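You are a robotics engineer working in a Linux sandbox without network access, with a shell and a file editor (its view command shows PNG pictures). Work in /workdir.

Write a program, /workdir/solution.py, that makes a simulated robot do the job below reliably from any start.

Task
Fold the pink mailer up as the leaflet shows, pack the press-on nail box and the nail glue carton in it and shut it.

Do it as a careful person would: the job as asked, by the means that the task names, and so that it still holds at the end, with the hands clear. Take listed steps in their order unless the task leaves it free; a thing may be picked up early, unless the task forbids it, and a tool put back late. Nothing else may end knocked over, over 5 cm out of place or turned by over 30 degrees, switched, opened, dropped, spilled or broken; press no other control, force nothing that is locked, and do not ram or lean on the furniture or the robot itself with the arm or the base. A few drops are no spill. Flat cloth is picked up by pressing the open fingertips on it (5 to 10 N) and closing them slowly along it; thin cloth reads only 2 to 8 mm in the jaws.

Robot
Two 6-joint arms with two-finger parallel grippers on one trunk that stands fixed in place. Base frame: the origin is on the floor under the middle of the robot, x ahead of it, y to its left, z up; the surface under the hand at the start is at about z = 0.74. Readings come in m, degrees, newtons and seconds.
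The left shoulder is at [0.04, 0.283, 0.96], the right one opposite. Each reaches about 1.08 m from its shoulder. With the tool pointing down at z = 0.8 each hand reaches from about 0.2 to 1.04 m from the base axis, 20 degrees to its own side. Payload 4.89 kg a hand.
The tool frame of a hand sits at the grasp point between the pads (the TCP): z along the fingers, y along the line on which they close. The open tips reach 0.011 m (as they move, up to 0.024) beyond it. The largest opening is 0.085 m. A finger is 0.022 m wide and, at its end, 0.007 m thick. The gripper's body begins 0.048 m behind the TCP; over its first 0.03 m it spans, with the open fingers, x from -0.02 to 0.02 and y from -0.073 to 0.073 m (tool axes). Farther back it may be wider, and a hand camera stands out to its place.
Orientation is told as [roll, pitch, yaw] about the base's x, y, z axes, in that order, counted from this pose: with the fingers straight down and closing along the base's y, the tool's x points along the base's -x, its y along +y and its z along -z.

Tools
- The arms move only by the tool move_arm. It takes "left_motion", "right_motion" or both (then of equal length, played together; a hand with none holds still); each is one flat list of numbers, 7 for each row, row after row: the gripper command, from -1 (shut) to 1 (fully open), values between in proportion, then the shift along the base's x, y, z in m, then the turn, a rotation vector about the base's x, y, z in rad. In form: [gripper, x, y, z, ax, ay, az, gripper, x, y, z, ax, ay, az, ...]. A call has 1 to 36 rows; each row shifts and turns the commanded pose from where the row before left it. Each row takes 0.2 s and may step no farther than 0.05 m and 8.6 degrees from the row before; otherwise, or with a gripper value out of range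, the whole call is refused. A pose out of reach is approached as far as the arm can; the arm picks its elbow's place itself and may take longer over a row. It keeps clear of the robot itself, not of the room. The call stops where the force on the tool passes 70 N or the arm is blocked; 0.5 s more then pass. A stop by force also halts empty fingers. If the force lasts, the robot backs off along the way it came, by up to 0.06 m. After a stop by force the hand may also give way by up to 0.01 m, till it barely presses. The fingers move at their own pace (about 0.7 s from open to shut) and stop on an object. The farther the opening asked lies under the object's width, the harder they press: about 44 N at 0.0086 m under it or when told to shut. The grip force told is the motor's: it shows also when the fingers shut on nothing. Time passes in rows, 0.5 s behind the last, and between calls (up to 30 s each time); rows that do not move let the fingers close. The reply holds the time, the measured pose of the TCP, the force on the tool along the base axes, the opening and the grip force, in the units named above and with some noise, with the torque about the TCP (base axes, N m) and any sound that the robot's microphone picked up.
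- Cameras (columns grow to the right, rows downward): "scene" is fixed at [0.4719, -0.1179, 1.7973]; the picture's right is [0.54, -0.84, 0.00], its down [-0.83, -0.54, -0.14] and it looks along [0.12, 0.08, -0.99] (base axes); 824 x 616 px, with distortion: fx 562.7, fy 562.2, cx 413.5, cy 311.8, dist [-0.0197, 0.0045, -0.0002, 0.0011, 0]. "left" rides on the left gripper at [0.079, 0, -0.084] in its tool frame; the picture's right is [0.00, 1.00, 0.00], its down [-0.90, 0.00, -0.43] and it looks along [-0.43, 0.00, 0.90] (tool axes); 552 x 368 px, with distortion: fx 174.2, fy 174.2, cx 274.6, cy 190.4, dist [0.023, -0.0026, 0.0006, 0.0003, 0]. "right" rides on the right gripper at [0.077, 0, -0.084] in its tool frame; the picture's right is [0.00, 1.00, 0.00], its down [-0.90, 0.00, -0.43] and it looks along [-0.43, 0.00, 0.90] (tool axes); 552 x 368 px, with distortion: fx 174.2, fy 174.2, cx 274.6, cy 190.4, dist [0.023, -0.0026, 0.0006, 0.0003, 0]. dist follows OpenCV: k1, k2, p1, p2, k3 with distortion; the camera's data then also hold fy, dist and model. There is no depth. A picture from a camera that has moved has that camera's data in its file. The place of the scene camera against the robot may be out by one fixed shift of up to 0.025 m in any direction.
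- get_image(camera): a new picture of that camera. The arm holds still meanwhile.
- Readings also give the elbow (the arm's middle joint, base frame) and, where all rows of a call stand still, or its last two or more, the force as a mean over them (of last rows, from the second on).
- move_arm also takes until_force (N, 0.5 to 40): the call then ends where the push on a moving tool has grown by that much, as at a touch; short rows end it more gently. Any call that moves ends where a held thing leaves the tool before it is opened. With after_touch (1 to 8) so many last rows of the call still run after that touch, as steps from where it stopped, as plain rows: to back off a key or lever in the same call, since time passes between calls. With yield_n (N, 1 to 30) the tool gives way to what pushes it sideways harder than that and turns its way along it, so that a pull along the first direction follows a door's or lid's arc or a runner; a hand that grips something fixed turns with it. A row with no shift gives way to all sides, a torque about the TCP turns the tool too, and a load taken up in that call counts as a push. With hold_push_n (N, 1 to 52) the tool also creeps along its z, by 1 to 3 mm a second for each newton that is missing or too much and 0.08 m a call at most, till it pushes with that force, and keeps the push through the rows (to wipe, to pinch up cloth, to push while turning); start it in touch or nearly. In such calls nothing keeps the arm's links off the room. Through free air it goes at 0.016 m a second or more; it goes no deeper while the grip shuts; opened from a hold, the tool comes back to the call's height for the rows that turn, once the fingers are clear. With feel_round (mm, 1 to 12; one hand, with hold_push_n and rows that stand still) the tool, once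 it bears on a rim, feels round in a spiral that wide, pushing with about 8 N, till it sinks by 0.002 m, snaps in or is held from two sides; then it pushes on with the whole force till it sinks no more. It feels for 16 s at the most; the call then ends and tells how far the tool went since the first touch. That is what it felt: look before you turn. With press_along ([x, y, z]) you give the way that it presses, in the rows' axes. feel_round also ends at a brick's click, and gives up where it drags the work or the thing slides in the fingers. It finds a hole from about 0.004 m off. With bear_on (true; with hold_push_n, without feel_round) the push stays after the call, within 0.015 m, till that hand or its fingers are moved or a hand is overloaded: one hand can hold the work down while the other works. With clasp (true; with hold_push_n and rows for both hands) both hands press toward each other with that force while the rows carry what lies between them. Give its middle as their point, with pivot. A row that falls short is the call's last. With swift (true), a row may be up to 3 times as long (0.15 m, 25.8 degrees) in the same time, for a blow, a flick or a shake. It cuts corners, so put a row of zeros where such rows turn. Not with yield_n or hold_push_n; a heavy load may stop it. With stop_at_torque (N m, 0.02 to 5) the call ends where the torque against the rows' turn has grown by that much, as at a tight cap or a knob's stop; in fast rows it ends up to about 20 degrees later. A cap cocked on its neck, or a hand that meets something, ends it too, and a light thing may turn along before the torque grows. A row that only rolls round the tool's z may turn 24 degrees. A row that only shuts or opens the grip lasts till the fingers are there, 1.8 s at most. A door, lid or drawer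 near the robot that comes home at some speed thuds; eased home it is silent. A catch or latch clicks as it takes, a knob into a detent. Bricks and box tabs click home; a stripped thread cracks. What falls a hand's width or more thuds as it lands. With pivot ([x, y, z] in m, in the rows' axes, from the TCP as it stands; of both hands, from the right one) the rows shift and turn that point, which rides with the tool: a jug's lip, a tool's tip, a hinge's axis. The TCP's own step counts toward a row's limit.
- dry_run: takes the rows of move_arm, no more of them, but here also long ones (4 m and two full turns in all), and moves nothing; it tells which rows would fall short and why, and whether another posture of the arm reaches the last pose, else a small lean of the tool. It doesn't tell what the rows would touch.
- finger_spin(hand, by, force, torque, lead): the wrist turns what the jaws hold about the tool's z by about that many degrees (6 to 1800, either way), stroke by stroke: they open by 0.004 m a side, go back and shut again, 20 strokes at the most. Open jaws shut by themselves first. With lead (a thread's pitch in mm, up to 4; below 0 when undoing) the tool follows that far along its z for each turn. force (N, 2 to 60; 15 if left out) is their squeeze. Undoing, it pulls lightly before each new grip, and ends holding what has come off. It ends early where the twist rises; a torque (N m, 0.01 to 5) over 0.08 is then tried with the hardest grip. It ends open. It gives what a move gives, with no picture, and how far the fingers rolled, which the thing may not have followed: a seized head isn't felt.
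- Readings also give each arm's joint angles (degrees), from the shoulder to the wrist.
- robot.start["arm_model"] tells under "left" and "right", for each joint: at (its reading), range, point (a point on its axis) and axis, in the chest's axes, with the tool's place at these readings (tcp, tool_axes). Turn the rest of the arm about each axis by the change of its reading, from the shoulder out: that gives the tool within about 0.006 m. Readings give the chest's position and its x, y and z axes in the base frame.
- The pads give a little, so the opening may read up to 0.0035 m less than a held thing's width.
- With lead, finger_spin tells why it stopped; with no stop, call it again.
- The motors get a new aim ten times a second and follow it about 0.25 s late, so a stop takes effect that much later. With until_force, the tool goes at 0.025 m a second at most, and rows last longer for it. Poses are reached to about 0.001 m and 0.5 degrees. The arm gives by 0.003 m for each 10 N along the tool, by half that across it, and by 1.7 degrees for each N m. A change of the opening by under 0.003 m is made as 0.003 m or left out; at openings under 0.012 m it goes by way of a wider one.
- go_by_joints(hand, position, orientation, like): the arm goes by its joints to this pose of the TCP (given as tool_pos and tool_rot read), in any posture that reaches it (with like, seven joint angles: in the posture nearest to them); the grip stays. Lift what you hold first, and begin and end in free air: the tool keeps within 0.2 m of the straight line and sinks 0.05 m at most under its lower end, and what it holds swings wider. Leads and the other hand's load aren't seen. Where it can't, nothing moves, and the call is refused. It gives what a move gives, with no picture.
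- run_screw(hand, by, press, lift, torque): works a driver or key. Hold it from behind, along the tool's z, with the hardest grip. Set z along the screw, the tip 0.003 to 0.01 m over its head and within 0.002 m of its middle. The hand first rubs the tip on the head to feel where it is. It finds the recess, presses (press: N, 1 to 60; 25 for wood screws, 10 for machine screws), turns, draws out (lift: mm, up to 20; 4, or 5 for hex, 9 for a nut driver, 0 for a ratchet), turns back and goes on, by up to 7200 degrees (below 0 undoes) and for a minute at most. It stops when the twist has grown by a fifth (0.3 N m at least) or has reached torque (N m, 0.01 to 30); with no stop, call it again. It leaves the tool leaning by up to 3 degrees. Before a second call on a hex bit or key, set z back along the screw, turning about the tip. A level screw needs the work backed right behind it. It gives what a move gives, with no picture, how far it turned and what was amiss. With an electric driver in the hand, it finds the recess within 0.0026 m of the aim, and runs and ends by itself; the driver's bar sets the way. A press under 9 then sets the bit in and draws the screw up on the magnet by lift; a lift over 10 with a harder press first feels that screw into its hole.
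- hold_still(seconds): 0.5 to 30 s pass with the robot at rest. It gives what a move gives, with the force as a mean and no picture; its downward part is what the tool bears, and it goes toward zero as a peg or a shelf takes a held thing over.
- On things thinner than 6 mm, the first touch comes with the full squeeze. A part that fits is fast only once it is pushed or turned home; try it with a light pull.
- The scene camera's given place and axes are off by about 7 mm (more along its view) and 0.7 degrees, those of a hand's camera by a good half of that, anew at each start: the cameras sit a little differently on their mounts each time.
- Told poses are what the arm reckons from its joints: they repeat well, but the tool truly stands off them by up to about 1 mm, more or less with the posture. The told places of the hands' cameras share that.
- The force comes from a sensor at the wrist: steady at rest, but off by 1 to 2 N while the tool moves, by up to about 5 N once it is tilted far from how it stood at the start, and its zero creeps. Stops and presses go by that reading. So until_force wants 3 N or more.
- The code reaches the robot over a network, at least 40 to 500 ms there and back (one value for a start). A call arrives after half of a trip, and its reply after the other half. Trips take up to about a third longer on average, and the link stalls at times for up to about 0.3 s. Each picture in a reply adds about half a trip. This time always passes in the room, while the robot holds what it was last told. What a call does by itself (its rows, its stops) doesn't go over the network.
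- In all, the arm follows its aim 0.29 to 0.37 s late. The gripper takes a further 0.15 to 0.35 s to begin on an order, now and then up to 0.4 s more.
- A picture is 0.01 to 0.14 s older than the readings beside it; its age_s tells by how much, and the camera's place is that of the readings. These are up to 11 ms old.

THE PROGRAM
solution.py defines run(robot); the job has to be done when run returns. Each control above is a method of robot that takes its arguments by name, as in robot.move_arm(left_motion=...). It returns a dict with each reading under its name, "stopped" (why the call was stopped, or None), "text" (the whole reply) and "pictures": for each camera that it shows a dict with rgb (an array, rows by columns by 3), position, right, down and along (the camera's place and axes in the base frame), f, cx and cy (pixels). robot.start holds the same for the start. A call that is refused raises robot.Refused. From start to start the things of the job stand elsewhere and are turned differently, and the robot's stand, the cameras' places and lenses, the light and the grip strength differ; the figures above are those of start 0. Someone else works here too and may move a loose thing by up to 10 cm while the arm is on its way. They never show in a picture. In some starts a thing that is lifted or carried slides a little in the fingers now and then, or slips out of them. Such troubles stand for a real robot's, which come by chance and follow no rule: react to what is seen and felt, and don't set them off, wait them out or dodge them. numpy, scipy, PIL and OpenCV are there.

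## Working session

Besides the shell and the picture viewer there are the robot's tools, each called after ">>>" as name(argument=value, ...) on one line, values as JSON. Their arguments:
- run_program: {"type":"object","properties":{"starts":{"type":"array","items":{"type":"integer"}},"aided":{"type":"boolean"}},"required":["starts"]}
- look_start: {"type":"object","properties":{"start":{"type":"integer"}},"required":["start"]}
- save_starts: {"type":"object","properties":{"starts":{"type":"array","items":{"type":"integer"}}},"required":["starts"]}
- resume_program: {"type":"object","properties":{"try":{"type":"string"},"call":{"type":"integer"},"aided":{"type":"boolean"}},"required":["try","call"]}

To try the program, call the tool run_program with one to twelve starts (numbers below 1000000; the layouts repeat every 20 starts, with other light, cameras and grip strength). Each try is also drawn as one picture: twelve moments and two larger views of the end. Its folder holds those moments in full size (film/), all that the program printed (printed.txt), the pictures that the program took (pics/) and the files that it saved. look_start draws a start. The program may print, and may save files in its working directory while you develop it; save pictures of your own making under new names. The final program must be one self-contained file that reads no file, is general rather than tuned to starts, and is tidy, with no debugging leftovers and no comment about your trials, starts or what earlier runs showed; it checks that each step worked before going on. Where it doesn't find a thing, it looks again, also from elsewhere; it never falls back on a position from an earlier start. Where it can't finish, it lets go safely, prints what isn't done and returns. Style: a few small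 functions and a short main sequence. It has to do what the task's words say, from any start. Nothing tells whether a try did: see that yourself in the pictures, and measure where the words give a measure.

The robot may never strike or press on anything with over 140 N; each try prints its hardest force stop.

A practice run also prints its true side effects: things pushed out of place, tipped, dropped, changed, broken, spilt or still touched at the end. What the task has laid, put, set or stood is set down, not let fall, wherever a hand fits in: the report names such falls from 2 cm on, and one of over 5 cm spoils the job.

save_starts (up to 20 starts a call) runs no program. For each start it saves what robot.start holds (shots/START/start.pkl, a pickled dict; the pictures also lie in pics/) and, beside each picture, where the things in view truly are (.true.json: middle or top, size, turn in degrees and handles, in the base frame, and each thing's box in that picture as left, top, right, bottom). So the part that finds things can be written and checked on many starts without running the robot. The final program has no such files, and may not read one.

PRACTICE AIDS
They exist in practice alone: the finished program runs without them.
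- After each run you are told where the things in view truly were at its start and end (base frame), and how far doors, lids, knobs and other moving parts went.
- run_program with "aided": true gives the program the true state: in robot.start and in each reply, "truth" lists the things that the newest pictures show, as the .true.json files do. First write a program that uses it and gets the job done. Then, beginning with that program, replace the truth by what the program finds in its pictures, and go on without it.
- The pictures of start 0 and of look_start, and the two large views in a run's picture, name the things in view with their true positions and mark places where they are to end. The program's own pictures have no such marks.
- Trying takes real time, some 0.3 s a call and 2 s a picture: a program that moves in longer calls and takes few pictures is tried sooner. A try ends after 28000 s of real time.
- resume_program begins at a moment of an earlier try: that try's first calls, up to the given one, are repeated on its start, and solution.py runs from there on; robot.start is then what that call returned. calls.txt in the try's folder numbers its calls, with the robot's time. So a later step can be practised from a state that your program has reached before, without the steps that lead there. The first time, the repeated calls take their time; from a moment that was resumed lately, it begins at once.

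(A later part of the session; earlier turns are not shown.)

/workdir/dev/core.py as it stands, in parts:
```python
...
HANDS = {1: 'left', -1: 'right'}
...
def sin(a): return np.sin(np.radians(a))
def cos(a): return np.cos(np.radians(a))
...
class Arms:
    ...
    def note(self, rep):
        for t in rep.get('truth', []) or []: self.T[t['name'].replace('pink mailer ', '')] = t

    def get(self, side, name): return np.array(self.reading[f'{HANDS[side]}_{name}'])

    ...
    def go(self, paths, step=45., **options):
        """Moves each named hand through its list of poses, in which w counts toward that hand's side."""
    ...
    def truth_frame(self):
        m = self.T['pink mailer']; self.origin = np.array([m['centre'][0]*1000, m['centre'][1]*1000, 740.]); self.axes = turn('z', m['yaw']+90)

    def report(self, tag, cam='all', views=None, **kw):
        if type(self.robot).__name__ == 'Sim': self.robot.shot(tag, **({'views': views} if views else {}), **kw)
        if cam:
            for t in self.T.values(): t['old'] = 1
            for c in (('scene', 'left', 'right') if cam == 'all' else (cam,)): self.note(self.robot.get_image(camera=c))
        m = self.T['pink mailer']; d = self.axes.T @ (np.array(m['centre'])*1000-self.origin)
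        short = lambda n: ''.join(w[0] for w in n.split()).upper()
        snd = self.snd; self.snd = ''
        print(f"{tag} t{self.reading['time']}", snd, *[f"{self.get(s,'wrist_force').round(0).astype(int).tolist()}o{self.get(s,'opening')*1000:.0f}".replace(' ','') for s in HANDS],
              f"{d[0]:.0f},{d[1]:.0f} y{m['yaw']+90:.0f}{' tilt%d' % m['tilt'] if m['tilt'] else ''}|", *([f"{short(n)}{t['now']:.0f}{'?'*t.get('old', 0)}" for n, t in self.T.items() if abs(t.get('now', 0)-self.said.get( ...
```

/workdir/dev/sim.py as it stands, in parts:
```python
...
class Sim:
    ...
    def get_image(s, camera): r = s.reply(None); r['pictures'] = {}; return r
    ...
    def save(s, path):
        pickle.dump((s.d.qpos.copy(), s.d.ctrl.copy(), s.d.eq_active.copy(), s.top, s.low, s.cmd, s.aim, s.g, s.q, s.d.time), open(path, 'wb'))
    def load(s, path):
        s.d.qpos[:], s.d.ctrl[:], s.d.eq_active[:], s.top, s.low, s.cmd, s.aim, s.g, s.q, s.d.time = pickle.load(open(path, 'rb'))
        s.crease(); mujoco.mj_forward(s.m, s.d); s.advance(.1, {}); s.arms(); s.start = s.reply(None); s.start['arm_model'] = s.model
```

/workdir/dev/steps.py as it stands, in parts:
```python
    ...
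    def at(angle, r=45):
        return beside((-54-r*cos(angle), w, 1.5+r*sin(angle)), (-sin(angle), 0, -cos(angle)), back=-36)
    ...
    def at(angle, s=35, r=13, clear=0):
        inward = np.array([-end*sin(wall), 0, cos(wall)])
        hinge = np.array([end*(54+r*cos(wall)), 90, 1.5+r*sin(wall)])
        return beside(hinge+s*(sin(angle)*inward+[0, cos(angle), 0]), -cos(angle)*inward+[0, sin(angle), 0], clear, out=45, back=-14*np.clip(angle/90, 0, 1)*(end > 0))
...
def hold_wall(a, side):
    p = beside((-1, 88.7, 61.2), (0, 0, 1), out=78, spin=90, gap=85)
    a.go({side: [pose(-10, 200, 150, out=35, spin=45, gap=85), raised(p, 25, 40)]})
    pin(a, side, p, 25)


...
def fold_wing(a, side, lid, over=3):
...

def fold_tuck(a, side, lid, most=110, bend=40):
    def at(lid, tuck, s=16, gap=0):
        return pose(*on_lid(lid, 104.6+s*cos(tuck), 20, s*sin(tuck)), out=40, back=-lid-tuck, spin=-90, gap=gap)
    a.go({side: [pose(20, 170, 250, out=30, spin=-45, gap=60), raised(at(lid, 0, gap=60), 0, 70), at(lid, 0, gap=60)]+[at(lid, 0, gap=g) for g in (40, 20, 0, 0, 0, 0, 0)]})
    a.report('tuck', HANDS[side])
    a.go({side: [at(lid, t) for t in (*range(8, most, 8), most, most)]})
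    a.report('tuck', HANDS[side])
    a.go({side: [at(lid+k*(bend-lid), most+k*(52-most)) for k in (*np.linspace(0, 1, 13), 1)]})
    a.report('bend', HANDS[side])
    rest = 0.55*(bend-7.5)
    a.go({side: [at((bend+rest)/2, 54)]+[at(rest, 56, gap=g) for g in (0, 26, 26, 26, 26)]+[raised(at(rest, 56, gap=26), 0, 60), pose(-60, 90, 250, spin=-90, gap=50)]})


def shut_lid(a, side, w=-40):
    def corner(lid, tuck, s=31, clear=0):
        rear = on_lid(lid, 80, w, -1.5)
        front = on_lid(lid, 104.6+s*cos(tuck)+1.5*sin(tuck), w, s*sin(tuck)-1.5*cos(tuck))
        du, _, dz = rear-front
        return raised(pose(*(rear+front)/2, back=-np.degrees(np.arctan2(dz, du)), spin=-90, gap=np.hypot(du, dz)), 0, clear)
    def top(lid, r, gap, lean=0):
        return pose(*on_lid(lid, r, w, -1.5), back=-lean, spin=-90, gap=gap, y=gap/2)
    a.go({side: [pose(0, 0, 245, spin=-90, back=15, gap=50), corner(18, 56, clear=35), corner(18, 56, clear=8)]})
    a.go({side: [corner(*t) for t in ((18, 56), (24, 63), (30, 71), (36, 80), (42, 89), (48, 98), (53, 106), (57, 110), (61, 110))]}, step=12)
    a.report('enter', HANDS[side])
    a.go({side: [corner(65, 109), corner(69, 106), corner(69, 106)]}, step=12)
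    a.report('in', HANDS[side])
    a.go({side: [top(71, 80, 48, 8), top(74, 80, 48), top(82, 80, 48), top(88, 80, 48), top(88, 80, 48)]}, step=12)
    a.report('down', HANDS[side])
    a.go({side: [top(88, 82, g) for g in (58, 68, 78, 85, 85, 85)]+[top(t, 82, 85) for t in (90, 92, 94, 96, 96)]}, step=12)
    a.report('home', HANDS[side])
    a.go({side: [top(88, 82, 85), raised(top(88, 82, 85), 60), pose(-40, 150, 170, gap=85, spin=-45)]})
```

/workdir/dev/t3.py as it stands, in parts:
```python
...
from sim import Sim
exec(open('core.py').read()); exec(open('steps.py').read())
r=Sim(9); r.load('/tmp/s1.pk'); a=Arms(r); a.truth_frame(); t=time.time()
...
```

```bash
cd /workdir/dev; cat loc.py; echo -----; cat from.py; echo ----; cat sim.py; echo ----; cat vis.py; cat sheet.py
```

```text
import sys,time
from sim import Sim
exec(open('../solution.py').read())
r=Sim(int(sys.argv[1])); t=time.time(); run(r); print(time.time()-t); r.frames=r.frames[int(sys.argv[2]):int(sys.argv[3])] if len(sys.argv)>2 else r.frames; r.sheet(4 if len(r.frames)<17 else 6)
-----
import sys,time
from sim import Sim
exec(open('../solution.py').read())
r=Sim(9); r.load('/tmp/%s.pkl'%sys.argv[1]); a=Arms(r); a.truth_frame(); a.pinned={}
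for s in HANDS: a.aim[s]=(*a.aim[s][:2],(r.g[HANDS[s]]+1)*42.5)
def look(tag, side, **kw): a.report(tag, HANDS[side], **kw); a.truth_frame()
try: eval(sys.argv[2])
finally: r.frames=r.frames[int(sys.argv[3]):] if len(sys.argv)>3 else r.frames; r.sheet(4 if len(r.frames)<17 else 6)
----
"""Own rough MuJoCo stand-in for the robot and the mailer (development only)."""
import numpy as np, mujoco, cv2, pickle, json
from scipy.spatial import ConvexHull
from scipy.spatial.transform import Rotation as Rot
R0 = np.diag([-1., 1., -1.])
def S(v): return ' '.join(f'{x:.6g}' for x in np.ravel(v))
TH = 1.5; MU = 1.2
def panels():
    P = {}  # name: parent, pivot(u,v), axis, polygon, width
    P['floor'] = (None, (0, 0), None, [(-54, -93), (54, -93), (54, 93), (-54, 93)], 0)
    P['front wall'] = ('floor', (-54, 0), (0, 1, 0), [(-54, -90), (-112.5, -90), (-112.5, 90), (-54, 90)], 180)
    P['back wall'] = ('floor', (54, 0), (0, -1, 0), [(54, -90), (113, -90), (113, 90), (54, 90)], 180)
    P['lid'] = ('back wall', (113, 0), (0, -1, 0), [(113, -82), (217.6, -82), (217.6, 82), (113, 82)], 164)
    P['tuck flap'] = ('lid', (217.6, 0), (0, -1, 0), [(217.6, -76), (254, -76), (265, -71), (270, -60), (270, 60), (265, 71), (254, 76), (217.6, 76)], 152)
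    for n, s in (('left', 1), ('right', -1)):
        ax = (s, 0, 0)
        for e, q in (('front', -1), ('back', 1)):
            P[f'{n} {e} ear'] = (f'{e} wall', (q*84, s*90), ax, [(q*(54+r), s*(90+t)) for t, r in [(0, 3), (45, 3), (48, 6), (48, 41), (22, 55), (0, 57)]], 54)
        P[f'{n} outer wall'] = ('floor', (0, s*93.2), ax, [(u, s*v) for u, v in [(-55.5, 93.2), (55.5, 93.2), (55.5, 152.4), (-55.5, 152.4)]], 111)
        P[f'{n} wall top'] = (f'{n} outer wall', (0, s*152.4), ax, [(u, s*v) for u, v in [(-52, 152.4), (52, 152.4), (52, 159.1), (-52, 159.1)]], 104)
        P[f'{n} inner wall'] = (f'{n} wall top', (0, s*159.1), ax, [(u, s*v) for u, v in [(-51, 159.1), (51, 159.1), (48.5, 216.5), (-48.5, 216.5)]], 102)
        P[f'{n} lid wing'] = ('lid', (164, s*82), ax, [(u, s*v) for u, v in [(116, 82), (120, 94), (128, 106), (143, 120), (162, 131), (196, 131), (212, 82)]], 96)
    return P
def hand_xml(h, bit):
    ct = f'contype="{bit}" conaffinity="{1|(6^bit)}"'
    def box(p, s, n, rgba='.2 .2 .2 1', extra=''): return f'<geom name="{h}_{n}" type="box" pos="{S(np.array(p)/1e3)}" size="{S(np.array(s)/1e3)}" {ct} rgba="{rgba}" mass="0.01" friction="{MU}" priority="1" {extra}/>'
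    def bar(a, b, hx, hy, n):
        a, b = np.array(a, float), np.array(b, float); d = b-a
        return box((0, *(a+b)/2), (hx, hy, np.linalg.norm(d)/2+3), n, extra=f'euler="{-np.arctan2(d[0], d[1])} 0 0"')
    x = f'<body name="{h}" gravcomp="1"><freejoint name="{h}"/><inertial pos="0 0 0" mass="3" diaginertia=".03 .03 .03"/><body name="{h}_base" pos="0 0 -0.0484" gravcomp="1">'
    x += f'<geom name="{h}_body" type="cylinder" pos="0 0 .006" size=".0375 .056" {ct} rgba=".3 .3 .3 1" mass=".01"/>'
    x += box((0, 0, 70), (24, 30, 9), 'neck')+box((0, 0, 83), (17, 16, 7), 'palm')
    x += box((79, 0, 50), (14, 14, 11), 'cam', '.1 .1 .4 1', 'euler="0 -0.445 0"')+box((52, 0, 44), (20, 4, 4), 'strut')
    for k, q in (('a', '1 0 0 0'), ('b', '0 0 0 1')):
        j = lambda n, e: f'<joint name="{h}_{n}{k}" axis="1 0 0" {e} solimplimit="0.95 0.99 0.001" solreflimit="0.005 1"/>'
        x += f'<body quat="{q}" gravcomp="1"><body pos="0 0.0306 0.0549" gravcomp="1">'+j('driver', 'range="0 0.8" armature="0.005" damping="0.1"')+bar((0, 0), (31.5, -4.5), 9, 6, 'drv'+k)
        x += f'<body name="{h}_coupler{k}" pos="0 0.0315 -0.0045" gravcomp="1">'+j('coupler', 'range="-1.57 0" armature="0.001"')+bar((0, 0), (6, 48), 13.5, 5.5, 'cpl'+k)+'</body></body>'
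        x += '<body pos="0 0.0132 0.0609" gravcomp="1">'+j('spring', 'range="-0.297 0.8" armature="0.001" stiffness="0.05" springref="2.62" damping="0.00125"')+bar((0, 0), (37, 44), 19, 5.5, 'knk'+k)
        x += f'<body name="{h}_follower{k}" pos="0 0.055 0.0375" gravcomp="1">'+j('follower', 'range="-0.873 0.873" armature="0.001" pos="0 -0.018 0.0065"')+bar((0, 0), (-14, 12), 13.5, 5, 'fol'+k)
        x += box((0, -15.7, 29), (7.5, 3, 15.5), 'back'+k)+box((0, -22.2, 32.27), (11, 3.5, 18.75), 'pad'+k, '.6 .6 .6 1')+'</body></body></body>'
    return x+'</body></body>'
class Refused(Exception): pass
class Sim:
    Refused = Refused
    def __init__(s, start=9, keep=0.55, tau=0.22, mu_table=0.4, shift=(0, 0, 0)):
        s.keep, s.tau = keep, tau; s.lag = .16; s.soft = False
        st = pickle.load(open(f'/workdir/shots/{start}/start.pkl', 'rb')); s.model = st['arm_model']; T = {}
        for c in ('scene', 'left', 'right'):
            for t in json.load(open(f'/workdir/shots/{start}/pics/000_{c}.true.json'))['things']: T[t['name']] = t
        s.P = panels(); mesh = ''
        def body(n):
            nonlocal mesh
            par, piv, ax, poly, w = s.P[n]
            v = [((u-piv[0])/1e3, (t-piv[1])/1e3, z*TH/1e3) for u, t in poly for z in (-1, 1)]
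            mesh += f'<mesh name="{n}" vertex="{S(v)}"/>'
            if par is None:
                m = T['pink mailer']
                x = f'<body name="{n}" pos="{m["centre"][0]+shift[0]} {m["centre"][1]+shift[1]} 0.7415" euler="0 0 {np.radians(m["yaw"]+90+shift[2])}"><joint type="free" armature="0"/>'
            else:
                pp = s.P[par][1]
                x = f'<body name="{n}" pos="{(piv[0]-pp[0])/1e3} {(piv[1]-pp[1])/1e3} 0"><joint name="{n}" axis="{S(ax)}" armature="2e-5" damping="{w*2e-5}" range="-3 3.1"/>'
            A = np.array(poly, float); rectl = len(poly) == 4 and 'inner' not in n
            shape = f'type="box" pos="{S(np.append(A.mean(0)-piv, 0)/1e3)}" size="{S(np.append(np.ptp(A, axis=0)/2, TH)/1e3)}"' if rectl else f'type="mesh" mesh="{n}"'
            col = '.9 .55 .65 1' if 'ear' not in n and 'wing' not in n else '.95 .75 .5 1'
            x += f'<geom name="{n}" {shape} density="170" rgba="{col}" contype="1" conaffinity="1" friction="{mu_table}"/>'
            return x+''.join(body(c) for c in s.P if s.P[c][0] == n)+'</body>'
        x = body('floor')
        for n, col in (('press-on nail box', '.6 .4 .8 1'), ('nail glue carton', '.1 .4 .2 1')):
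            t = T[n]
            x += f'<body name="{n}" pos="{t["centre"][0]} {t["centre"][1]} 0.7485" euler="0 0 {np.radians(t["yaw"])}"><freejoint/><geom name="{n}" type="box" size="{S(np.array(t["size"])/2)}" mass=".03" rgba="{col}" friction="{mu_table}"/></body>'
        act = ten = ''; eq = ''.join(f'<joint name="lock {n}" active="false" joint1="{n} wall" polycoef="1.545 0 0 0 0" solref="0.008 1"/>' for n in ('front', 'back'))
        for h in ('left', 'right'):
            sg = 1 if h == 'left' else -1
            for k in 'ab': eq += f'<connect anchor="0 0 0" body1="{h}_follower{k}" body2="{h}_coupler{k}" solimp="0.99 0.999 0.001" solref="0.003 1"/>'
            for k in 'ab': eq += f'<joint name="{h}_stiff{k}" joint1="{h}_coupler{k}" solimp="0.99 0.999 0.001" solref="0.003 1"/>'
            eq += f'<joint joint1="{h}_drivera" joint2="{h}_driverb" solimp="0.95 0.99 0.001" solref="0.005 1"/>'
            for q in (-1, 1): eq += f'<connect name="{h}_tab{q}" active="false" anchor="{q*.028} {sg*.0574} 0" body1="{h} inner wall" body2="floor" solref="0.01 1"/>'
            ten += f'<fixed name="{h}"><joint joint="{h}_drivera" coef=".5"/><joint joint="{h}_driverb" coef=".5"/></fixed>'
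            act += f'<position name="{h}" tendon="{h}" kp="60" kv="3" forcerange="-5 5"/>'
        xml = f'''<mujoco><compiler angle="radian"/><option timestep="0.001" cone="elliptic" impratio="10" integrator="implicitfast" noslip_iterations="3"/>
        <default><geom solref="0.003 1" solimp="0.98 0.999 0.001"/></default><asset>{mesh}</asset><worldbody>
        <geom name="table" type="box" pos="0.8 0 0.72" size="0.7 0.7 0.02" rgba=".8 .7 .5 1" friction="{mu_table}"/>{x}{hand_xml('left', 2)}{hand_xml('right', 4)}</worldbody>
        <equality>{eq}</equality><tendon>{ten}</tendon><actuator>{act}</actuator></mujoco>'''
        s.m = m = mujoco.MjModel.from_xml_string(xml); s.d = d = mujoco.MjData(m)
        s.cmd = {}; s.aim = {}; s.g = {}; s.q = {}
        for h in ('left', 'right'):
            p = np.array(st[h+'_tool_pos']); s.cmd[h] = [p, R0.copy()]; s.aim[h] = [p.copy(), R0.copy()]; s.g[h] = 1.
            d.joint(h).qpos = [*(p-R0 @ [0, 0, .09]), 0, 0, 1, 0]
            a = m.joint(h).dofadr[0]; m.dof_damping[a:a+3] = 230; m.dof_damping[a+3:a+6] = 2
            s.q[h] = np.zeros(7)
            for q in (-1, 1): m.eq_data[m.equality(f'{h}_tab{q}').id, 3:6] = [q*.028, (.0862 if h == 'left' else -.0862), .0018]
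        s.cr = [n for n in s.P if n != 'floor']; s.jid = np.array([m.joint(n).id for n in s.cr]); s.qa = m.jnt_qposadr[s.jid]
        s.ty = np.array([s.P[n][4] for n in s.cr])/180*tau; s.top = np.full(len(s.cr), np.radians(7.5)); s.low = 0*s.top
        s.frames = []; s.warned = set(); s.sound = []; s.quiet = False; s.focus = None; s.hits = {}
        s.crease(); mujoco.mj_forward(m, d); s.start = s.reply(None); s.start['arm_model'] = s.model
    def crease(s):
        q = s.d.qpos[s.qa]; y = np.radians(7.5)
        s.top = np.maximum(s.top, abs(q))
        lo = np.where(q > 1.9*y, s.keep*(q-y), q-1.9*y); hi = np.where(q < -1.9*y, s.keep*(q+y), q+np.where(s.top > 1.9*y, 1.2*y, 1.9*y))
        s.low = rest = np.clip(s.low, np.minimum(lo, hi), hi); far = np.maximum(s.top, 1.9*y)
        s.m.qpos_spring[s.qa] = rest; s.m.jnt_stiffness[s.jid] = s.ty*np.interp(far, [.8, 1.5], [1.35, 1])/(far-(s.top > 1.9*y)*s.keep*(far-y))
    def pose(s, h):
        b = s.d.body(h); R = b.xmat.reshape(3, 3); return b.xpos+R @ [0, 0, .09], R.copy()
    def wrench(s, h):
        p, R = s.pose(h); pa, Ra = s.aim[h]
        f = 2700*((pa-Ra[:, 2]*.02)-(p-R[:, 2]*.02)); z = R[:, 2]*.07
        M = Ra @ R.T; w = .5*np.array([M[2, 1]-M[1, 2], M[0, 2]-M[2, 0], M[1, 0]-M[0, 1]])
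        return f, 34*w+np.array([z[1]*f[2]-z[2]*f[1], z[2]*f[0]-z[0]*f[2], z[0]*f[1]-z[1]*f[0]]), R
    def force(s, h):
        return -s.wrench(h)[0]
    def opening(s, h): return float(np.linalg.norm(s.d.geom(h+'_pada').xpos-s.d.geom(h+'_padb').xpos)-.007)
    def advance(s, T, vel, until=None, f0=None, push=None):
        m, d = s.m, s.d; n = int(round(T/.004))
        dR = {h: Rot.from_rotvec(vel[h][3:]*.004).as_matrix() for h in vel}
        for i in range(n):
            for k, h in enumerate(('left', 'right')):
                if h in vel: s.cmd[h] = [s.cmd[h][0]+vel[h][:3]*.004, dR[h] @ s.cmd[h][1]]
                if push and h in vel: s.cmd[h][0] = s.cmd[h][0]+push[1]*.004*np.clip((push[0]+s.force(h) @ push[1])*.0007, -.03, .03)
                M = s.cmd[h][1] @ s.aim[h][1].T; v = np.r_[s.cmd[h][0]-s.aim[h][0], .5*(M[2, 1]-M[1, 2]), .5*(M[0, 2]-M[2, 0]), .5*(M[1, 0]-M[0, 1])]/s.lag
                if abs(v).max() > 1e-6: s.aim[h] = [s.aim[h][0]+v[:3]*.004, cv2.Rodrigues(v[3:]*.004)[0] @ s.aim[h][1]]
                f, t, R = s.wrench(h); a = m.joint(h).dofadr[0]; z = s.aim[h][1][:, 2]*.09; w = v[3:]
                d.qfrc_applied[a:a+3] = f+230*(v[:3]-np.array([w[1]*z[2]-w[2]*z[1], w[2]*z[0]-w[0]*z[2], w[0]*z[1]-w[1]*z[0]])); d.qfrc_applied[a+3:a+6] = R.T @ (t+2*w)
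                half = (s.g[h]+1)/2*42.5; goal = np.arcsin(37/57.5)-np.arcsin((half-5.7)/57.5)+(.02 if s.g[h] <= -1 else 0)
                d.ctrl[k] += np.clip(goal-d.ctrl[k], -.0046, .0046)
            s.crease(); mujoco.mj_step(m, d, 4)
            if i % 5 == 0:
                s.latch()
                for h in vel:
                    if until and np.any(vel[h]) and np.linalg.norm(s.force(h)-f0[h]) > until: return h
        s.contacts()
    def latch(s):
        for h, sg in (('left', 1), ('right', -1)):
            e = s.m.equality(h+'_tab1').id
            if s.d.eq_active[e]: continue
            a, f = s.d.body(h+' inner wall'), s.d.body('floor')
            p = f.xmat.reshape(3, 3).T @ (a.xpos+a.xmat.reshape(3, 3) @ [0, sg*.0574, 0]-f.xpos)
            if np.linalg.norm(p-[0, sg*.0862, .0018]) < .002:
                s.d.eq_active[e] = s.d.eq_active[s.m.equality(h+'_tab-1').id] = 1; s.d.eq_active[s.m.equality('lock front').id] = s.d.eq_active[s.m.equality('lock back').id] = 1; s.sound.append('click'); print(f'   [sim {s.d.time:.1f}] {h} tabs click')
    def contacts(s):
        f = np.zeros(6)
        for i, c in enumerate(s.d.contact):
            a, b = sorted(s.m.geom(g).name for g in c.geom)
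            ha, hb = '_' in a, '_' in b
            if not (ha or hb): continue
            fine = lambda n: '_pad' in n or '_back' in n
            if (ha and hb) or not fine(a if ha else b):
                mujoco.mj_contactForce(s.m, s.d, i, f)
                if f[0] > .3 and (a, b) not in s.warned:
                    s.warned.add((a, b)); print(f'   [sim {s.d.time:.1f}] contact {a} / {b} {f[0]:.1f} N')
    def fk(s, h, q):
        M = s.model[h]; R = np.eye(3); t = np.zeros(3); pts = []; ax = []
        for p, a, x in zip(M['point'], M['axis'], q):
            p = np.array(p)+[0, 0, .96]; a = np.array(a); pts.append(R @ p+t); ax.append(R @ a)
            if a.any(): Q = Rot.from_rotvec(a*x).as_matrix(); t = R @ (p-Q @ p)+t; R = R @ Q
        return R @ (np.array(M['tcp'])+[0, 0, .96])+t, R @ np.array(M['tool_axes']).T, np.array(pts), np.array(ax)
    def ik(s, h):
        p, R = s.cmd[h]; q = s.q[h]; M = s.model[h]
        for _ in range(12):
            P, Q, pts, ax = s.fk(h, q); e = np.r_[p-P, .2*Rot.from_matrix(R @ Q.T).as_rotvec()]
            if np.linalg.norm(e) < 2e-4: break
            J = np.vstack([np.cross(ax, P-pts).T, .2*ax.T]); q = q+J.T @ np.linalg.solve(J @ J.T+1e-5*np.eye(6), e)
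            q = np.radians(np.clip(np.degrees(q)+M['at'], *np.array(M['range']).T)-M['at'])
        s.q[h] = q; deg = np.degrees(q)+M['at']
        if np.linalg.norm(e) > 2e-3: s.warn(f'{h} out of reach {deg.round()}', (h, 'reach'))
        if abs(deg[5]) < 15 or abs(deg[5]) > 165: s.warn(f'{h} wrist near singular {deg.round()}', (h, 'sing'))
        n = ax[1]*np.sign(ax[1] @ (pts[4]-pts[5])); w1 = pts[5]+n*.127; el = pts[3]
        return [(el, el-n*.13, .06), (el, w1, .045), (w1+n*.05, w1-n*.05, .042), (pts[5]+(pts[5]-pts[6])*.55, pts[5], .042), (w1, pts[5], .04), (pts[5], pts[6], .04), (pts[6]-Q[:, 2]*.03, P-Q[:, 2]*.17, .04)]
    def warn(s, text, key):
        if key not in s.warned: s.warned.add(key); print(f'   [sim {s.d.time:.1f}] {text}')
    def arms(s):
        s.caps = {h: s.ik(h) for h in ('left', 'right')}; t = np.linspace(0, 1, 12)[:, None]
        pts = {h: (np.vstack([a+t*(b-a) for a, b, r in c]), np.repeat([r for a, b, r in c], 12)) for h, c in s.caps.items()}
        (A, ra), (B, rb) = pts['left'], pts['right']; D = np.linalg.norm(A[:, None]-B, axis=2)-ra[:, None]-rb
        if D.min() < .02: i, j = np.unravel_index(D.argmin(), D.shape); s.warn(f'arms {D.min()*1e3:.0f} mm apart, links {i//12},{j//12}', ('arms', D.min() < 0))
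        for h, (A, r) in pts.items():
            if (A[:, 2]-r).min() < .76: s.warn(f'{h} arm {((A[:, 2]-r).min()-.74)*1e3:.0f} mm over table', (h, 'low'))
            if (A[:, 0]-r)[A[:, 2] < .86].min(initial=1) < .15: s.warn(f'{h} arm near trunk', (h, 'trunk'))
    def move_arm(s, left_motion=None, right_motion=None, until_force=None, **kw):
        M = {h: np.reshape(v, (-1, 7)) for h, v in (('left', left_motion), ('right', right_motion)) if v is not None}
        stop = None; f0 = {h: s.force(h) for h in M}
        for i in range(len(next(iter(M.values())))):
            T = .2
            for h in M:
                r = M[h][i]; assert np.linalg.norm(r[1:4]) <= .05001 and np.degrees(np.linalg.norm(r[4:])) <= (24 if np.allclose(np.cross(r[4:], s.cmd[h][1][:, 2]), 0, atol=2e-3) else 8.6) and abs(r[0]) <= 1, r
                if until_force: T = max(T, np.ceil(np.linalg.norm(r[1:4])/.025/.004)*.004)
                if abs(r[0]-s.g[h]) > 1e-6 and not r[1:].any(): T = max(T, np.ceil((.3+abs(r[0]-s.g[h])*.35)/.004)*.004)
                s.g[h] = r[0]
                for k in 'ab': s.d.eq_active[s.m.equality(h+'_stiff'+k).id] = abs(r[0]) > .95 and not s.soft
            hit = s.advance(T, {h: M[h][i, 1:]/T for h in M}, until_force or 70, f0, (kw['hold_push_n'], np.array(kw['press_along'])) if 'hold_push_n' in kw else None)
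            s.arms()
            if hit:
                stop = f'stopped in row {i+1} ({hit} hand): the force on the tool '+('changed by as much as was asked' if until_force else 'passed its limit')
                s.cmd[hit][0] = s.aim[hit][0] = s.aim[hit][0]+.7*(s.pose(hit)[0]-s.aim[hit][0]); break
        s.advance(.7, {}); return s.reply(stop)
    def hold_still(s, seconds): s.advance(min(seconds, 1), {}); return s.reply(None)
    def get_image(s, camera): r = s.reply(None); r['pictures'] = {}; return r
    def truth(s):
        out = []
        for n in list(s.P)+['press-on nail box', 'nail glue carton']:
            b = s.d.body(n); R = b.xmat.reshape(3, 3); t = {'name': 'pink mailer' if n == 'floor' else ('pink mailer '+n if n in s.P else n), 'centre': b.xpos.round(4).tolist()}
            t['yaw'] = round(float(np.degrees(np.arctan2(R[1, 0], R[0, 0])))-(90 if n == 'floor' else 0), 1); t['tilt'] = round(float(np.degrees(np.arccos(min(1, R[2, 2])))))
            if n in s.cr: t['now'] = round(float(np.degrees(s.d.joint(n).qpos[0])), 1); t['handles'] = [t['centre']]
            out.append(t)
        return out
    def reply(s, stop):
        r = {'stopped': stop, 'time': round(s.d.time, 1), 'truth': s.truth(), 'text': ' '.join(s.sound), 'pictures': {}}; s.sound = []
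        for h in ('left', 'right'):
            p, R = s.pose(h)
            r.update({h+'_tool_pos': p.round(4).tolist(), h+'_tool_rot': Rot.from_matrix(R @ R0).as_euler('xyz', degrees=True).round(1).tolist(), h+'_wrist_force': s.force(h).round(1).tolist(), h+'_torque': [0, 0, 0],
                      h+'_opening': round(max(0, s.opening(h)), 4), h+'_grasp_force': round(abs(float(s.d.actuator(h).force[0]))*9, 1), h+'_joint angles': (np.degrees(s.q[h])+s.model[h]['at']).round(1).tolist()})
        return r
    def solids(s, arms):
        m, d = s.m, s.d; a = np.linspace(0, 2*np.pi, 12, endpoint=False)
        for g in range(1, m.ngeom):
            z = m.geom_size[g]
            if m.geom_type[g] == 6: V = np.array([(i, j, k) for i in (-1, 1) for j in (-1, 1) for k in (-1, 1)])*z
            elif m.geom_type[g] == 5: V = np.array([(z[0]*np.cos(t), z[0]*np.sin(t), k*z[1]) for t in a for k in (-1, 1)])
            else: i = m.geom_dataid[g]; V = m.mesh_vert[m.mesh_vertadr[i]:][:m.mesh_vertnum[i]]
            c = m.geom_rgba[g, :3].copy()
            if m.geom(g).name.startswith('right_'): c = c+[.0, .15, .25]
            yield V @ d.geom_xmat[g].reshape(3, 3).T+d.geom_xpos[g], c
        if arms:
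            for caps in s.caps.values():
                for p, q, r in caps:
                    w = (q-p)/np.linalg.norm(q-p); e = np.cross(w, [.3, .5, .81]); e /= np.linalg.norm(e); f = np.cross(w, e)
                    yield np.array([x+r*(e*np.cos(t)+f*np.sin(t)) for t in a for x in (p, q)]), np.array([.75, .8, .85])
    def render(s, az, el, span=.42, size=(330, 270), at=None, arms=False):
        f = s.d.body('floor'); at = f.xpos+f.xmat.reshape(3, 3) @ (np.array(at if at is not None else (0, 0, 70))/1e3)
        az = np.radians(az)+np.arctan2(f.xmat[3], f.xmat[0]); el = np.radians(el)
        fw = np.array([np.cos(az)*np.cos(el), np.sin(az)*np.cos(el), -np.sin(el)]); rt = np.array([np.sin(az), -np.cos(az), 0]); dn = np.cross(fw, rt)
        W, H = size; img = np.full((H, W, 3), (215, 205, 180), np.uint8); Z = np.full((H, W), 9.); ID = np.zeros((H, W), int); C = np.array([rt, dn, fw])
        for k, (V, col) in enumerate(s.solids(arms)):
            Q = (V-at) @ C.T; Q[:, :2] = Q[:, :2]*W/span+[W/2, H/2]; hull = ConvexHull((V-at) @ C.T)
            for tri, eq in zip(hull.simplices, hull.equations):
                if eq[2] > -1e-4: continue
                lo = np.maximum(np.floor(Q[tri, :2].min(0)).astype(int), 0); hi = np.minimum(np.ceil(Q[tri, :2].max(0)).astype(int)+1, (W, H))
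                if (hi <= lo).any(): continue
                mk = np.zeros((hi[1]-lo[1], hi[0]-lo[0]), np.uint8); cv2.fillConvexPoly(mk, np.round((Q[tri, :2]-lo)*16).astype(np.int32), 1, shift=4)
                X, Y = np.meshgrid((np.arange(lo[0], hi[0])-W/2)*span/W, (np.arange(lo[1], hi[1])-H/2)*span/W)
                z = np.clip(-(eq[3]+eq[0]*X+eq[1]*Y)/eq[2], Q[tri, 2].min(), Q[tri, 2].max()); sl = np.s_[lo[1]:hi[1], lo[0]:hi[0]]; ok = (mk > 0) & (z < Z[sl])
                Z[sl][ok] = z[ok]; ID[sl][ok] = k+1; img[sl][ok] = np.clip(255*col*(.6+.45*abs(eq[:3] @ [.35, .6, .72])), 0, 255)
        e = (ID != np.roll(ID, 1, 0)) | (ID != np.roll(ID, 1, 1)); img[e] = img[e]//2
        return img
    def shot(s, tag, views=((20, 30), (-90, 0)), **kw):
        for az, el in views:
            im = s.render(az, el, **kw); cv2.putText(im, str(tag), (4, 14), 0, .5, (0, 0, 0), 1); s.frames.append(im)
    def sheet(s, n=4, path='/workdir/view/s.png'):
        F = s.frames+[np.zeros_like(s.frames[0])]*(-len(s.frames) % n)
        cv2.imwrite(path, np.vstack([np.hstack(F[i:i+n]) for i in range(0, len(F), n)])[..., ::-1])
    def save(s, path):
        pickle.dump((s.d.qpos.copy(), s.d.ctrl.copy(), s.d.eq_active.copy(), s.top, s.low, s.cmd, s.aim, s.g, s.q, s.d.time), open(path, 'wb'))
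    def load(s, path):
        s.d.qpos[:], s.d.ctrl[:], s.d.eq_active[:], s.top, s.low, s.cmd, s.aim, s.g, s.q, s.d.time = pickle.load(open(path, 'rb'))
        s.crease(); mujoco.mj_forward(s.m, s.d); s.advance(.1, {}); s.arms(); s.start = s.reply(None); s.start['arm_model'] = s.model
----
import numpy as np, cv2
def project(pic, P):
    q = (np.asarray(P, float)-pic['position']) @ np.array([pic['right'], pic['down'], pic['along']]).T
    z = np.maximum(q[..., 2], 1e-3); x, y = q[..., 0]/z, q[..., 1]/z
    k1, k2, p1, p2, k3 = pic['dist']; r2 = np.minimum(x*x+y*y, 5.)
    k = 1+r2*(k1+r2*(k2+r2*k3))
    return np.stack([pic['f']*(x*k+2*p1*x*y+p2*(r2+2*x*x))+pic['cx'], pic['fy']*(y*k+p1*(r2+2*y*y)+2*p2*x*y)+pic['cy']], -1)
def rect(pic, c, yaw, us, vs, z):
    U, V = np.meshgrid(us, vs, indexing='ij')
    P = np.stack([c[0]+U*np.cos(yaw)-V*np.sin(yaw), c[1]+U*np.sin(yaw)+V*np.cos(yaw), np.full(U.shape, z)], -1)
    m = project(pic, P).astype(np.float32)
    return cv2.remap(pic['rgb'], m[..., 0], m[..., 1], cv2.INTER_CUBIC)
import sys,glob
from PIL import Image
import numpy as np
# usage: sheet.py pattern ncol scale [first last] ; run dir = newest unless RUN is set
import os
run=os.environ.get('RUN') or sorted(glob.glob('/workdir/runs/*'))[-1]
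fs=sorted(glob.glob(run+'/'+sys.argv[1])); n=int(sys.argv[2]); sc=float(sys.argv[3])
fs=[f for f in fs if '/000_' not in f]
if len(sys.argv)>4: fs=fs[int(sys.argv[4]):int(sys.argv[5])]
ims=[Image.open(f).convert('RGB') for f in fs]
w=int(552*sc);h=int(368*sc)
W=Image.new('RGB',(w*n,h*((len(ims)+n-1)//n)))
from PIL import ImageDraw
for i,im in enumerate(ims):
    if 'scene' not in fs[i] and 'film' not in fs[i]: im=im.rotate(180)
    im=Image.fromarray((255*(np.array(im.resize((w,h),Image.LANCZOS))/255)**0.75).astype(np.uint8))
    ImageDraw.Draw(im).text((3,3),os.path.basename(fs[i]),fill=(255,255,0))
    W.paste(im,((i%n)*w,(i//n)*h))
W.save('/workdir/view/a.png')
```

View /workdir/start0/pics/000_scene.png

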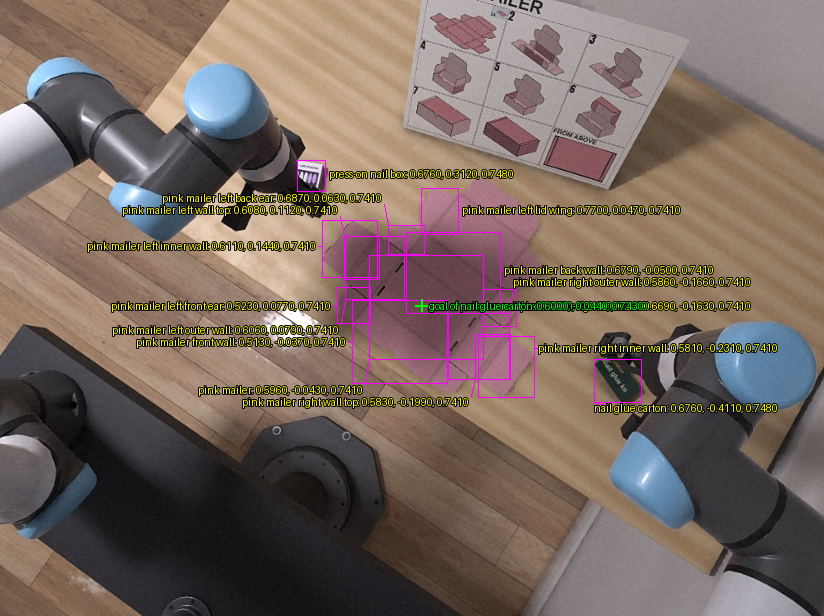

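```bash
cd /workdir/dev; ls -la /tmp/*.pkl; python3 - <<'E'
import re
s=open('steps.py').read()
s=s.replace("""    a.go({side: [at(lid, t) for t in (*range(8, most, 8), most, most)]})
""","""    tucks = (*range(8, most, 8), most, most)
    a.go({side: [at(min(lid, 80-t), t) for t in tucks]}); lid = min(lid, 80-most)
""")
open('steps.py','w').write(s)
E
cat core.py steps.py m1.py > ../solution.py; time python3 from.py packed 'shut(a,look)' 8
```

```text
-rw-r--r-- 1 agent agent 2089 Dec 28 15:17 /tmp/packed.pkl
-rw-r--r-- 1 agent agent 2055 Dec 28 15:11 /tmp/side.pkl
-rw-r--r-- 1 agent agent 2055 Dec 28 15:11 /tmp/tray.pkl
wing t247.4  [-4,4,1]o0 [3,-5,1]o4 -4,-5 y5 tilt2| FW88 BW88 L-12 LFE90 LBE90 LOW89 LWT93 LIW86 LLW178 RFE90 RBE90 ROW89 RWT93 RIW86
wing t252.6  [0,0,0]o0 [0,0,0]o28 1,-0 y4| LLW94
wing t263.1  [2,5,1]o4 [-3,-5,1]o0 -4,6 y4 tilt2| RLW178
wing t268.3  [0,0,0]o28 [0,0,0]o0 0,1 y4| RLW94
   [sim 272.5] left wrist near singular [ -5.  38.   0. 135. 168.  12.  85.]
pin 2 9.8 23
tuck t282.2  [0,0,23]o84 [0,-1,0]o4 -0,-0 y4|
   [sim 284.6] right arm 12 mm over table
   [sim 285.2] contact right lid wing / right_knka 3.4 N
tuck t285.9  [1,0,23]o84 [-2,1,6]o4 1,-0 y5| L-24 TF107
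   [sim 287.5] right out of reach [  6.  55.   0. 133. 273.  52. -90.]
bend t289.4  [1,-1,23]o84 [2,-1,2]o4 0,-1 y4| L40 TF53
tuck t294.1  [0,-1,23]o84 [0,0,0]o49 0,-1 y4| L18 TF55
enter t300.1  [0,-1,23]o84 [-6,-1,4]o34 0,-0 y4| L64 TF104
in t301.4  [0,-1,23]o84 [-5,-1,2]o35 0,0 y5| L72 TF100
down t303.7  [0,-1,23]o84 [2,0,2]o47 0,0 y4| L89 TF90
home t306.6  [0,-1,23]o84 [0,0,11]o85 0,0 y4| L94 TF85
end t312.9  [0,0,0]o84 [0,0,0]o84 0,0 y4|
real	0m19.934s
user	0m20.061s
sys	0m0.039s
```

```bash
cd /workdir/dev; python3 - <<'E'
s=open('steps.py').read()
s=s.replace("def fold_tuck(a, side, lid, most=110, bend=40):","def fold_tuck(a, side, lid, most=110, bend=36, out=40, w=20):")
s=s.replace("104.6+s*cos(tuck), 20, s*sin(tuck)), out=40,","104.6+s*cos(tuck), w, s*sin(tuck)), out=out,")
s=s.replace("most+k*(52-most)","most+k*(49-most)")
open('steps.py','w').write(s)
E
cat core.py steps.py m1.py > ../solution.py
cat > t4.py <<'E'
import sys,time
from sim import Sim
exec(open('../solution.py').read())
r=Sim(9); r.load('/tmp/packed.pkl'); a=Arms(r); a.truth_frame(); a.pinned={}
for s in HANDS: a.aim[s]=(*a.aim[s][:2],(r.g[HANDS[s]]+1)*42.5)
def look(tag, side, **kw): a.report(tag, HANDS[side], **kw); a.truth_frame()
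lid = lambda: a.T['lid']['now']+a.T['back wall']['now']-90
for h in (-1, 1): fold_wing(a, -h, lid()); look('wing', -h)
hold_wall(a,1); r.save('/tmp/wings.pkl')
E
python3 t4.py >/dev/null
for o in 15 28 40; do echo out $o; python3 from.py wings "fold_tuck(a,-1,-12,out=$o)"; done
```

```text
out 15
   [sim 277.6] left wrist near singular [  0.  53.   0. 129. 202.  13. 110.]
tuck t282.5  [0,0,23]o84 [1,0,1]o4 0,0 y4| FW88 BW88 L-10 LFE90 LBE90 LOW89 LWT94 LIW85 LLW94 RFE90 RBE90 ROW89 RWT93 RIW86 RLW94
   [sim 285.1] right arm 18 mm over table
tuck t286.2  [0,0,23]o84 [-1,0,5]o4 1,-0 y5| L-24 TF106
   [sim 288.4] right arm near trunk
   [sim 288.6] right out of reach [ 30.  55.   0. 135. 273. 100. -88.]
bend t289.7  [0,0,23]o84 [2,-1,1]o4 0,-0 y4| L35 TF51
out 28
   [sim 277.6] left wrist near singular [  0.  53.   0. 129. 202.  13. 110.]
tuck t282.3  [0,0,23]o84 [1,0,1]o4 0,0 y4| FW88 BW88 L-10 LFE90 LBE90 LOW89 LWT94 LIW85 LLW94 RFE90 RBE90 ROW89 RWT93 RIW86 RLW94
   [sim 284.7] right arm 18 mm over table
tuck t286.0  [0,0,23]o84 [-1,1,5]o4 1,-0 y5| L-24 TF106
   [sim 288.0] right out of reach [ 17.  54.   0. 137. 273.  74. -89.]
bend t289.5  [0,-1,23]o84 [2,0,1]o4 0,-1 y4| L36 TF50
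out 40
   [sim 277.6] left wrist near singular [  0.  53.   0. 129. 202.  13. 110.]
tuck t282.3  [0,0,23]o84 [1,-1,0]o4 -0,-0 y4| FW88 BW88 L-10 LFE90 LBE90 LOW89 LWT94 LIW85 LLW94 RFE90 RBE90 ROW89 RWT93 RIW86 RLW94
   [sim 284.7] right arm 12 mm over table
   [sim 285.3] contact right lid wing / right_knka 3.5 N
tuck t286.0  [0,0,23]o84 [-2,0,6]o4 1,-0 y5| L-24 TF107
   [sim 288.0] right out of reach [  7.  54.   0. 137. 273.  52. -90.]
bend t289.5  [1,-1,23]o84 [2,-1,2]o4 0,-1 y4| L36 TF50
```

```bash
cd /workdir/dev; python3 - <<'E'
s=open('steps.py').read()
s=s.replace("bend=36, out=40, w=20):","bend=24, out=28, w=20):")
s=s.replace("min(lid, 80-t), t) for t in tucks]}); lid = min(lid, 80-most)","min(lid, 70-t), t) for t in tucks]}); lid = min(lid, 70-most)")
s=s.replace("corner(18, 56, clear=35), corner(18, 56, clear=8)]","corner(10, 56, clear=35), corner(10, 56, clear=8)]")
s=s.replace("for t in ((18, 56), (24, 63)","for t in ((10, 56), (17, 58), (24, 63)")
open('steps.py','w').write(s)
E
cat core.py steps.py m1.py > ../solution.py
python3 from.py wings "(fold_tuck(a,-1,-12), print(a.reading['right_joint angles']), look('t',-1), shut_lid(a,-1), leave_wall(a,1), a.report('end'))"; python3 -c "
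import pickle; st=pickle.load(open('/workdir/shots/9/start.pkl','rb')); print(st['arm_model']['right']['range'])"
```

```text
   [sim 277.6] left wrist near singular [  0.  53.   0. 129. 202.  13. 110.]
tuck t282.3  [0,0,23]o84 [1,0,1]o4 0,0 y4| FW88 BW88 L-10 LFE90 LBE90 LOW89 LWT94 LIW85 LLW94 RFE90 RBE90 ROW89 RWT93 RIW86 RLW94
tuck t286.0  [0,0,23]o84 [0,1,7]o4 1,-0 y5| L-34 TF106
bend t289.5  [0,0,23]o84 [2,0,0]o4 0,-0 y4| L24 TF50
[18.9, -0.8, 0.0, 110.5, 109.7, 90.0, -75.5]
t t293.6  [0,0,23]o84 [0,0,0]o49 0,-0 y4| L9 TF55
enter t300.0  [0,0,23]o84 [-6,-1,4]o34 0,-0 y5| L64 TF104
in t301.3  [0,0,23]o84 [-5,-1,2]o35 0,-0 y5| L72 TF100
down t303.6  [0,0,23]o84 [2,0,2]o47 0,-0 y5| L89 TF90
home t306.5  [0,0,23]o84 [0,0,11]o85 0,-0 y5| L94 TF85
[[-170.0, 170.0], [-95.0, 112.0], [0.0, 0.0], [2.0, 164.0], [-66.0, 273.0], [-170.0, 170.0], [-175.0, 175.0]]Traceback (most recent call last):
  File "/workdir/dev/from.py", line 7, in <module>
    try: eval(sys.argv[2])
         ~~~~^^^^^^^^^^^^^
  File "<string>", line 1, in <module>
  File "<string>", line 325, in leave_wall
KeyError: 1
```

View /workdir/view/s.png

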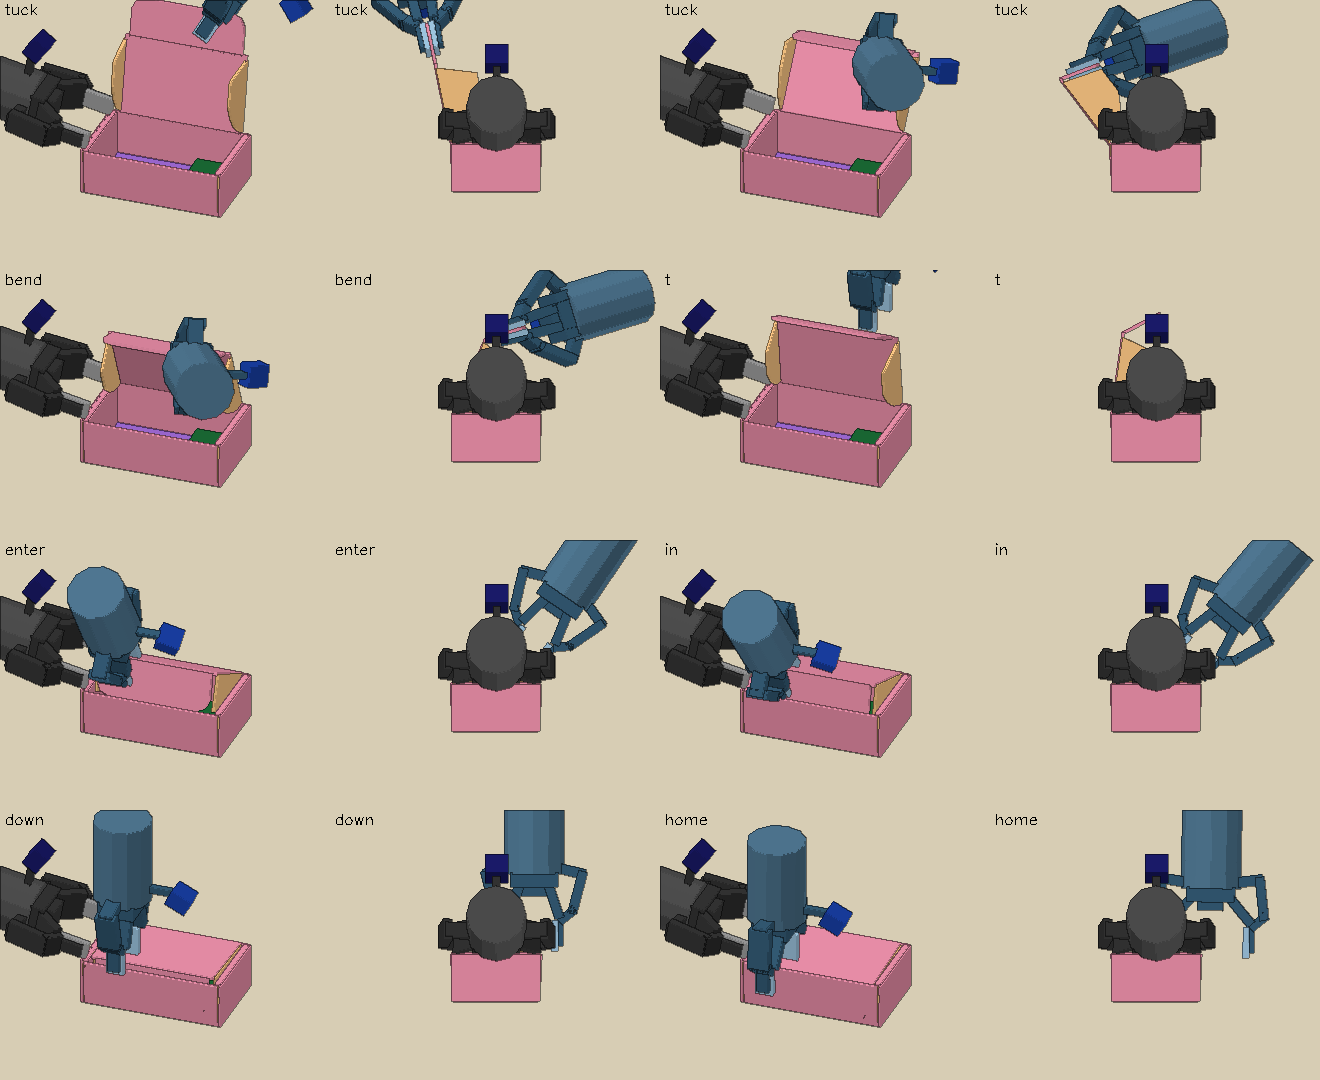

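```bash
cd /workdir/dev; python3 - <<'E'
s=open('core.py').read()
s=s.replace("""            for c in (('scene', 'left', 'right') if cam == 'all' else (cam,)): self.note(self.robot.get_image(camera=c))
""","""            for c in (('scene', 'left', 'right') if cam == 'all' else (cam,)):
                rep = self.robot.get_image(camera=c); self.note(rep)
                if rep['pictures']:
                    import pickle
                    self.n = getattr(self, 'n', 0)+1
                    pickle.dump(dict(tag=tag, cam=c, pic=rep['pictures'][c], truth=rep.get('truth'), origin=self.origin, axes=self.axes, level=self.level, reading={k: v for k, v in self.reading.items() if k != 'pictures'}), open(f'log{self.n:02d}_{tag}_{c}.pkl', 'wb'))
""")
open('core.py','w').write(s)
s=open('m1.py').read()
s=s.replace("def look(tag, side, **kw): a.report(tag, HANDS[side], **kw); a.truth_frame()","def look(tag, side, **kw): a.report(tag, 'all' if tag in ('B', 'F2', 'glue', 'nail', 'wing', 'tuck') else HANDS[side], **kw); a.truth_frame()")
open('m1.py','w').write(s)
E
cat core.py steps.py m1.py > ../solution.py; time python3 loc.py 11 2>&1 | tail -40
```

```text
pin 2 11.3 31
Ftop t91.6  [1,0,30]o85 [-9,-1,-1]o0 0,0 y0|
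F2 t96.9  [0,0,0]o84 [0,0,0]o0 0,-0 y0| FW67
ears t113.5  [0,0,0]o4 [0,0,0]o0 1,0 y0| FW78 RFE85 RBE82
ears t135.1  [0,0,0]o0 [0,0,1]o4 1,-0 y0| LFE85 LBE81
side t144.8  [0,0,0]o0 [0,0,0]o28 1,0 y0| FW67 LOW41
   [sim 148.6] contact lid / right_cplb 0.4 N
   [sim 165.6] left tabs click
   [sim 165.7] contact right lid wing / right_cplb 0.4 N
rock 8:11
free t171.7  [0,0,0]o28 [0,0,0]o17 6,-2 y2| FW88 BW88 LFE90 LBE90 LOW89 LWT93 LIW86
side t187.5  [0,0,1]o4 [0,0,0]o0 1,0 y2| RBE84 ROW41
   [sim 203.4] right tabs click
rock 8:11
free t208.2  [0,1,3]o4 [0,0,0]o28 0,0 y2| RFE90 RBE90 ROW89 RWT93 RIW86
   [sim 209.8] contact right_knkb / tuck flap 0.8 N
tray t217.5  [0,0,0]o79 [0,0,0]o79 0,-0 y2| L-13
grip 0.0404 26.8
low t229.7  [0,0,0]o79 [0,0,2]o40 0,0 y2|
glue t233.6  [0,0,0]o79 [0,0,0]o46 0,0 y2|
grip 0.0542 25.9
low t243.3  [0,0,0]o54 [0,0,0]o46 0,0 y2|
nail t247.6  [0,0,0]o60 [0,0,0]o46 1,0 y2|
[[2.0, -47.0, 11.0, -178.7], [-2.0, 23.0, 11.0, 91.6]]
wing t257.7  [-4,4,1]o0 [3,-5,1]o4 -4,-5 y2 tilt2| LLW178
wing t262.9  [0,0,0]o0 [0,0,0]o28 1,-1 y1| LLW94
wing t273.4  [2,5,1]o4 [-4,-4,1]o0 -4,6 y1 tilt2| RLW178
wing t278.6  [0,0,0]o28 [0,0,0]o0 0,1 y1| RLW94
pin 2 9.8 23
tuck t292.5  [0,0,23]o84 [0,0,1]o4 -0,-0 y1|
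tuck t296.2  [0,0,23]o84 [0,1,7]o4 1,-0 y2| L-34 TF106
   [sim 298.4] right arm near trunk
bend t299.7  [0,0,23]o84 [2,0,0]o4 0,-1 y2| L24 TF50
tuck t303.8  [0,0,23]o84 [0,0,0]o49 0,-1 y2| L9 TF55
enter t310.2  [0,0,23]o84 [-6,0,4]o34 0,-0 y2| L64 TF104
in t311.5  [0,0,23]o84 [-5,-1,2]o35 0,-0 y2| L72 TF100
down t313.8  [0,0,23]o84 [1,0,2]o47 0,-0 y2| L89 TF90
home t316.7  [0,0,23]o84 [0,0,11]o85 0,-0 y2| L94 TF85
end t323.0  [0,0,0]o84 [0,0,0]o84 0,-0 y2|
66.46470880508423
real	1m6.918s
user	1m7.053s
sys	0m0.049s
```

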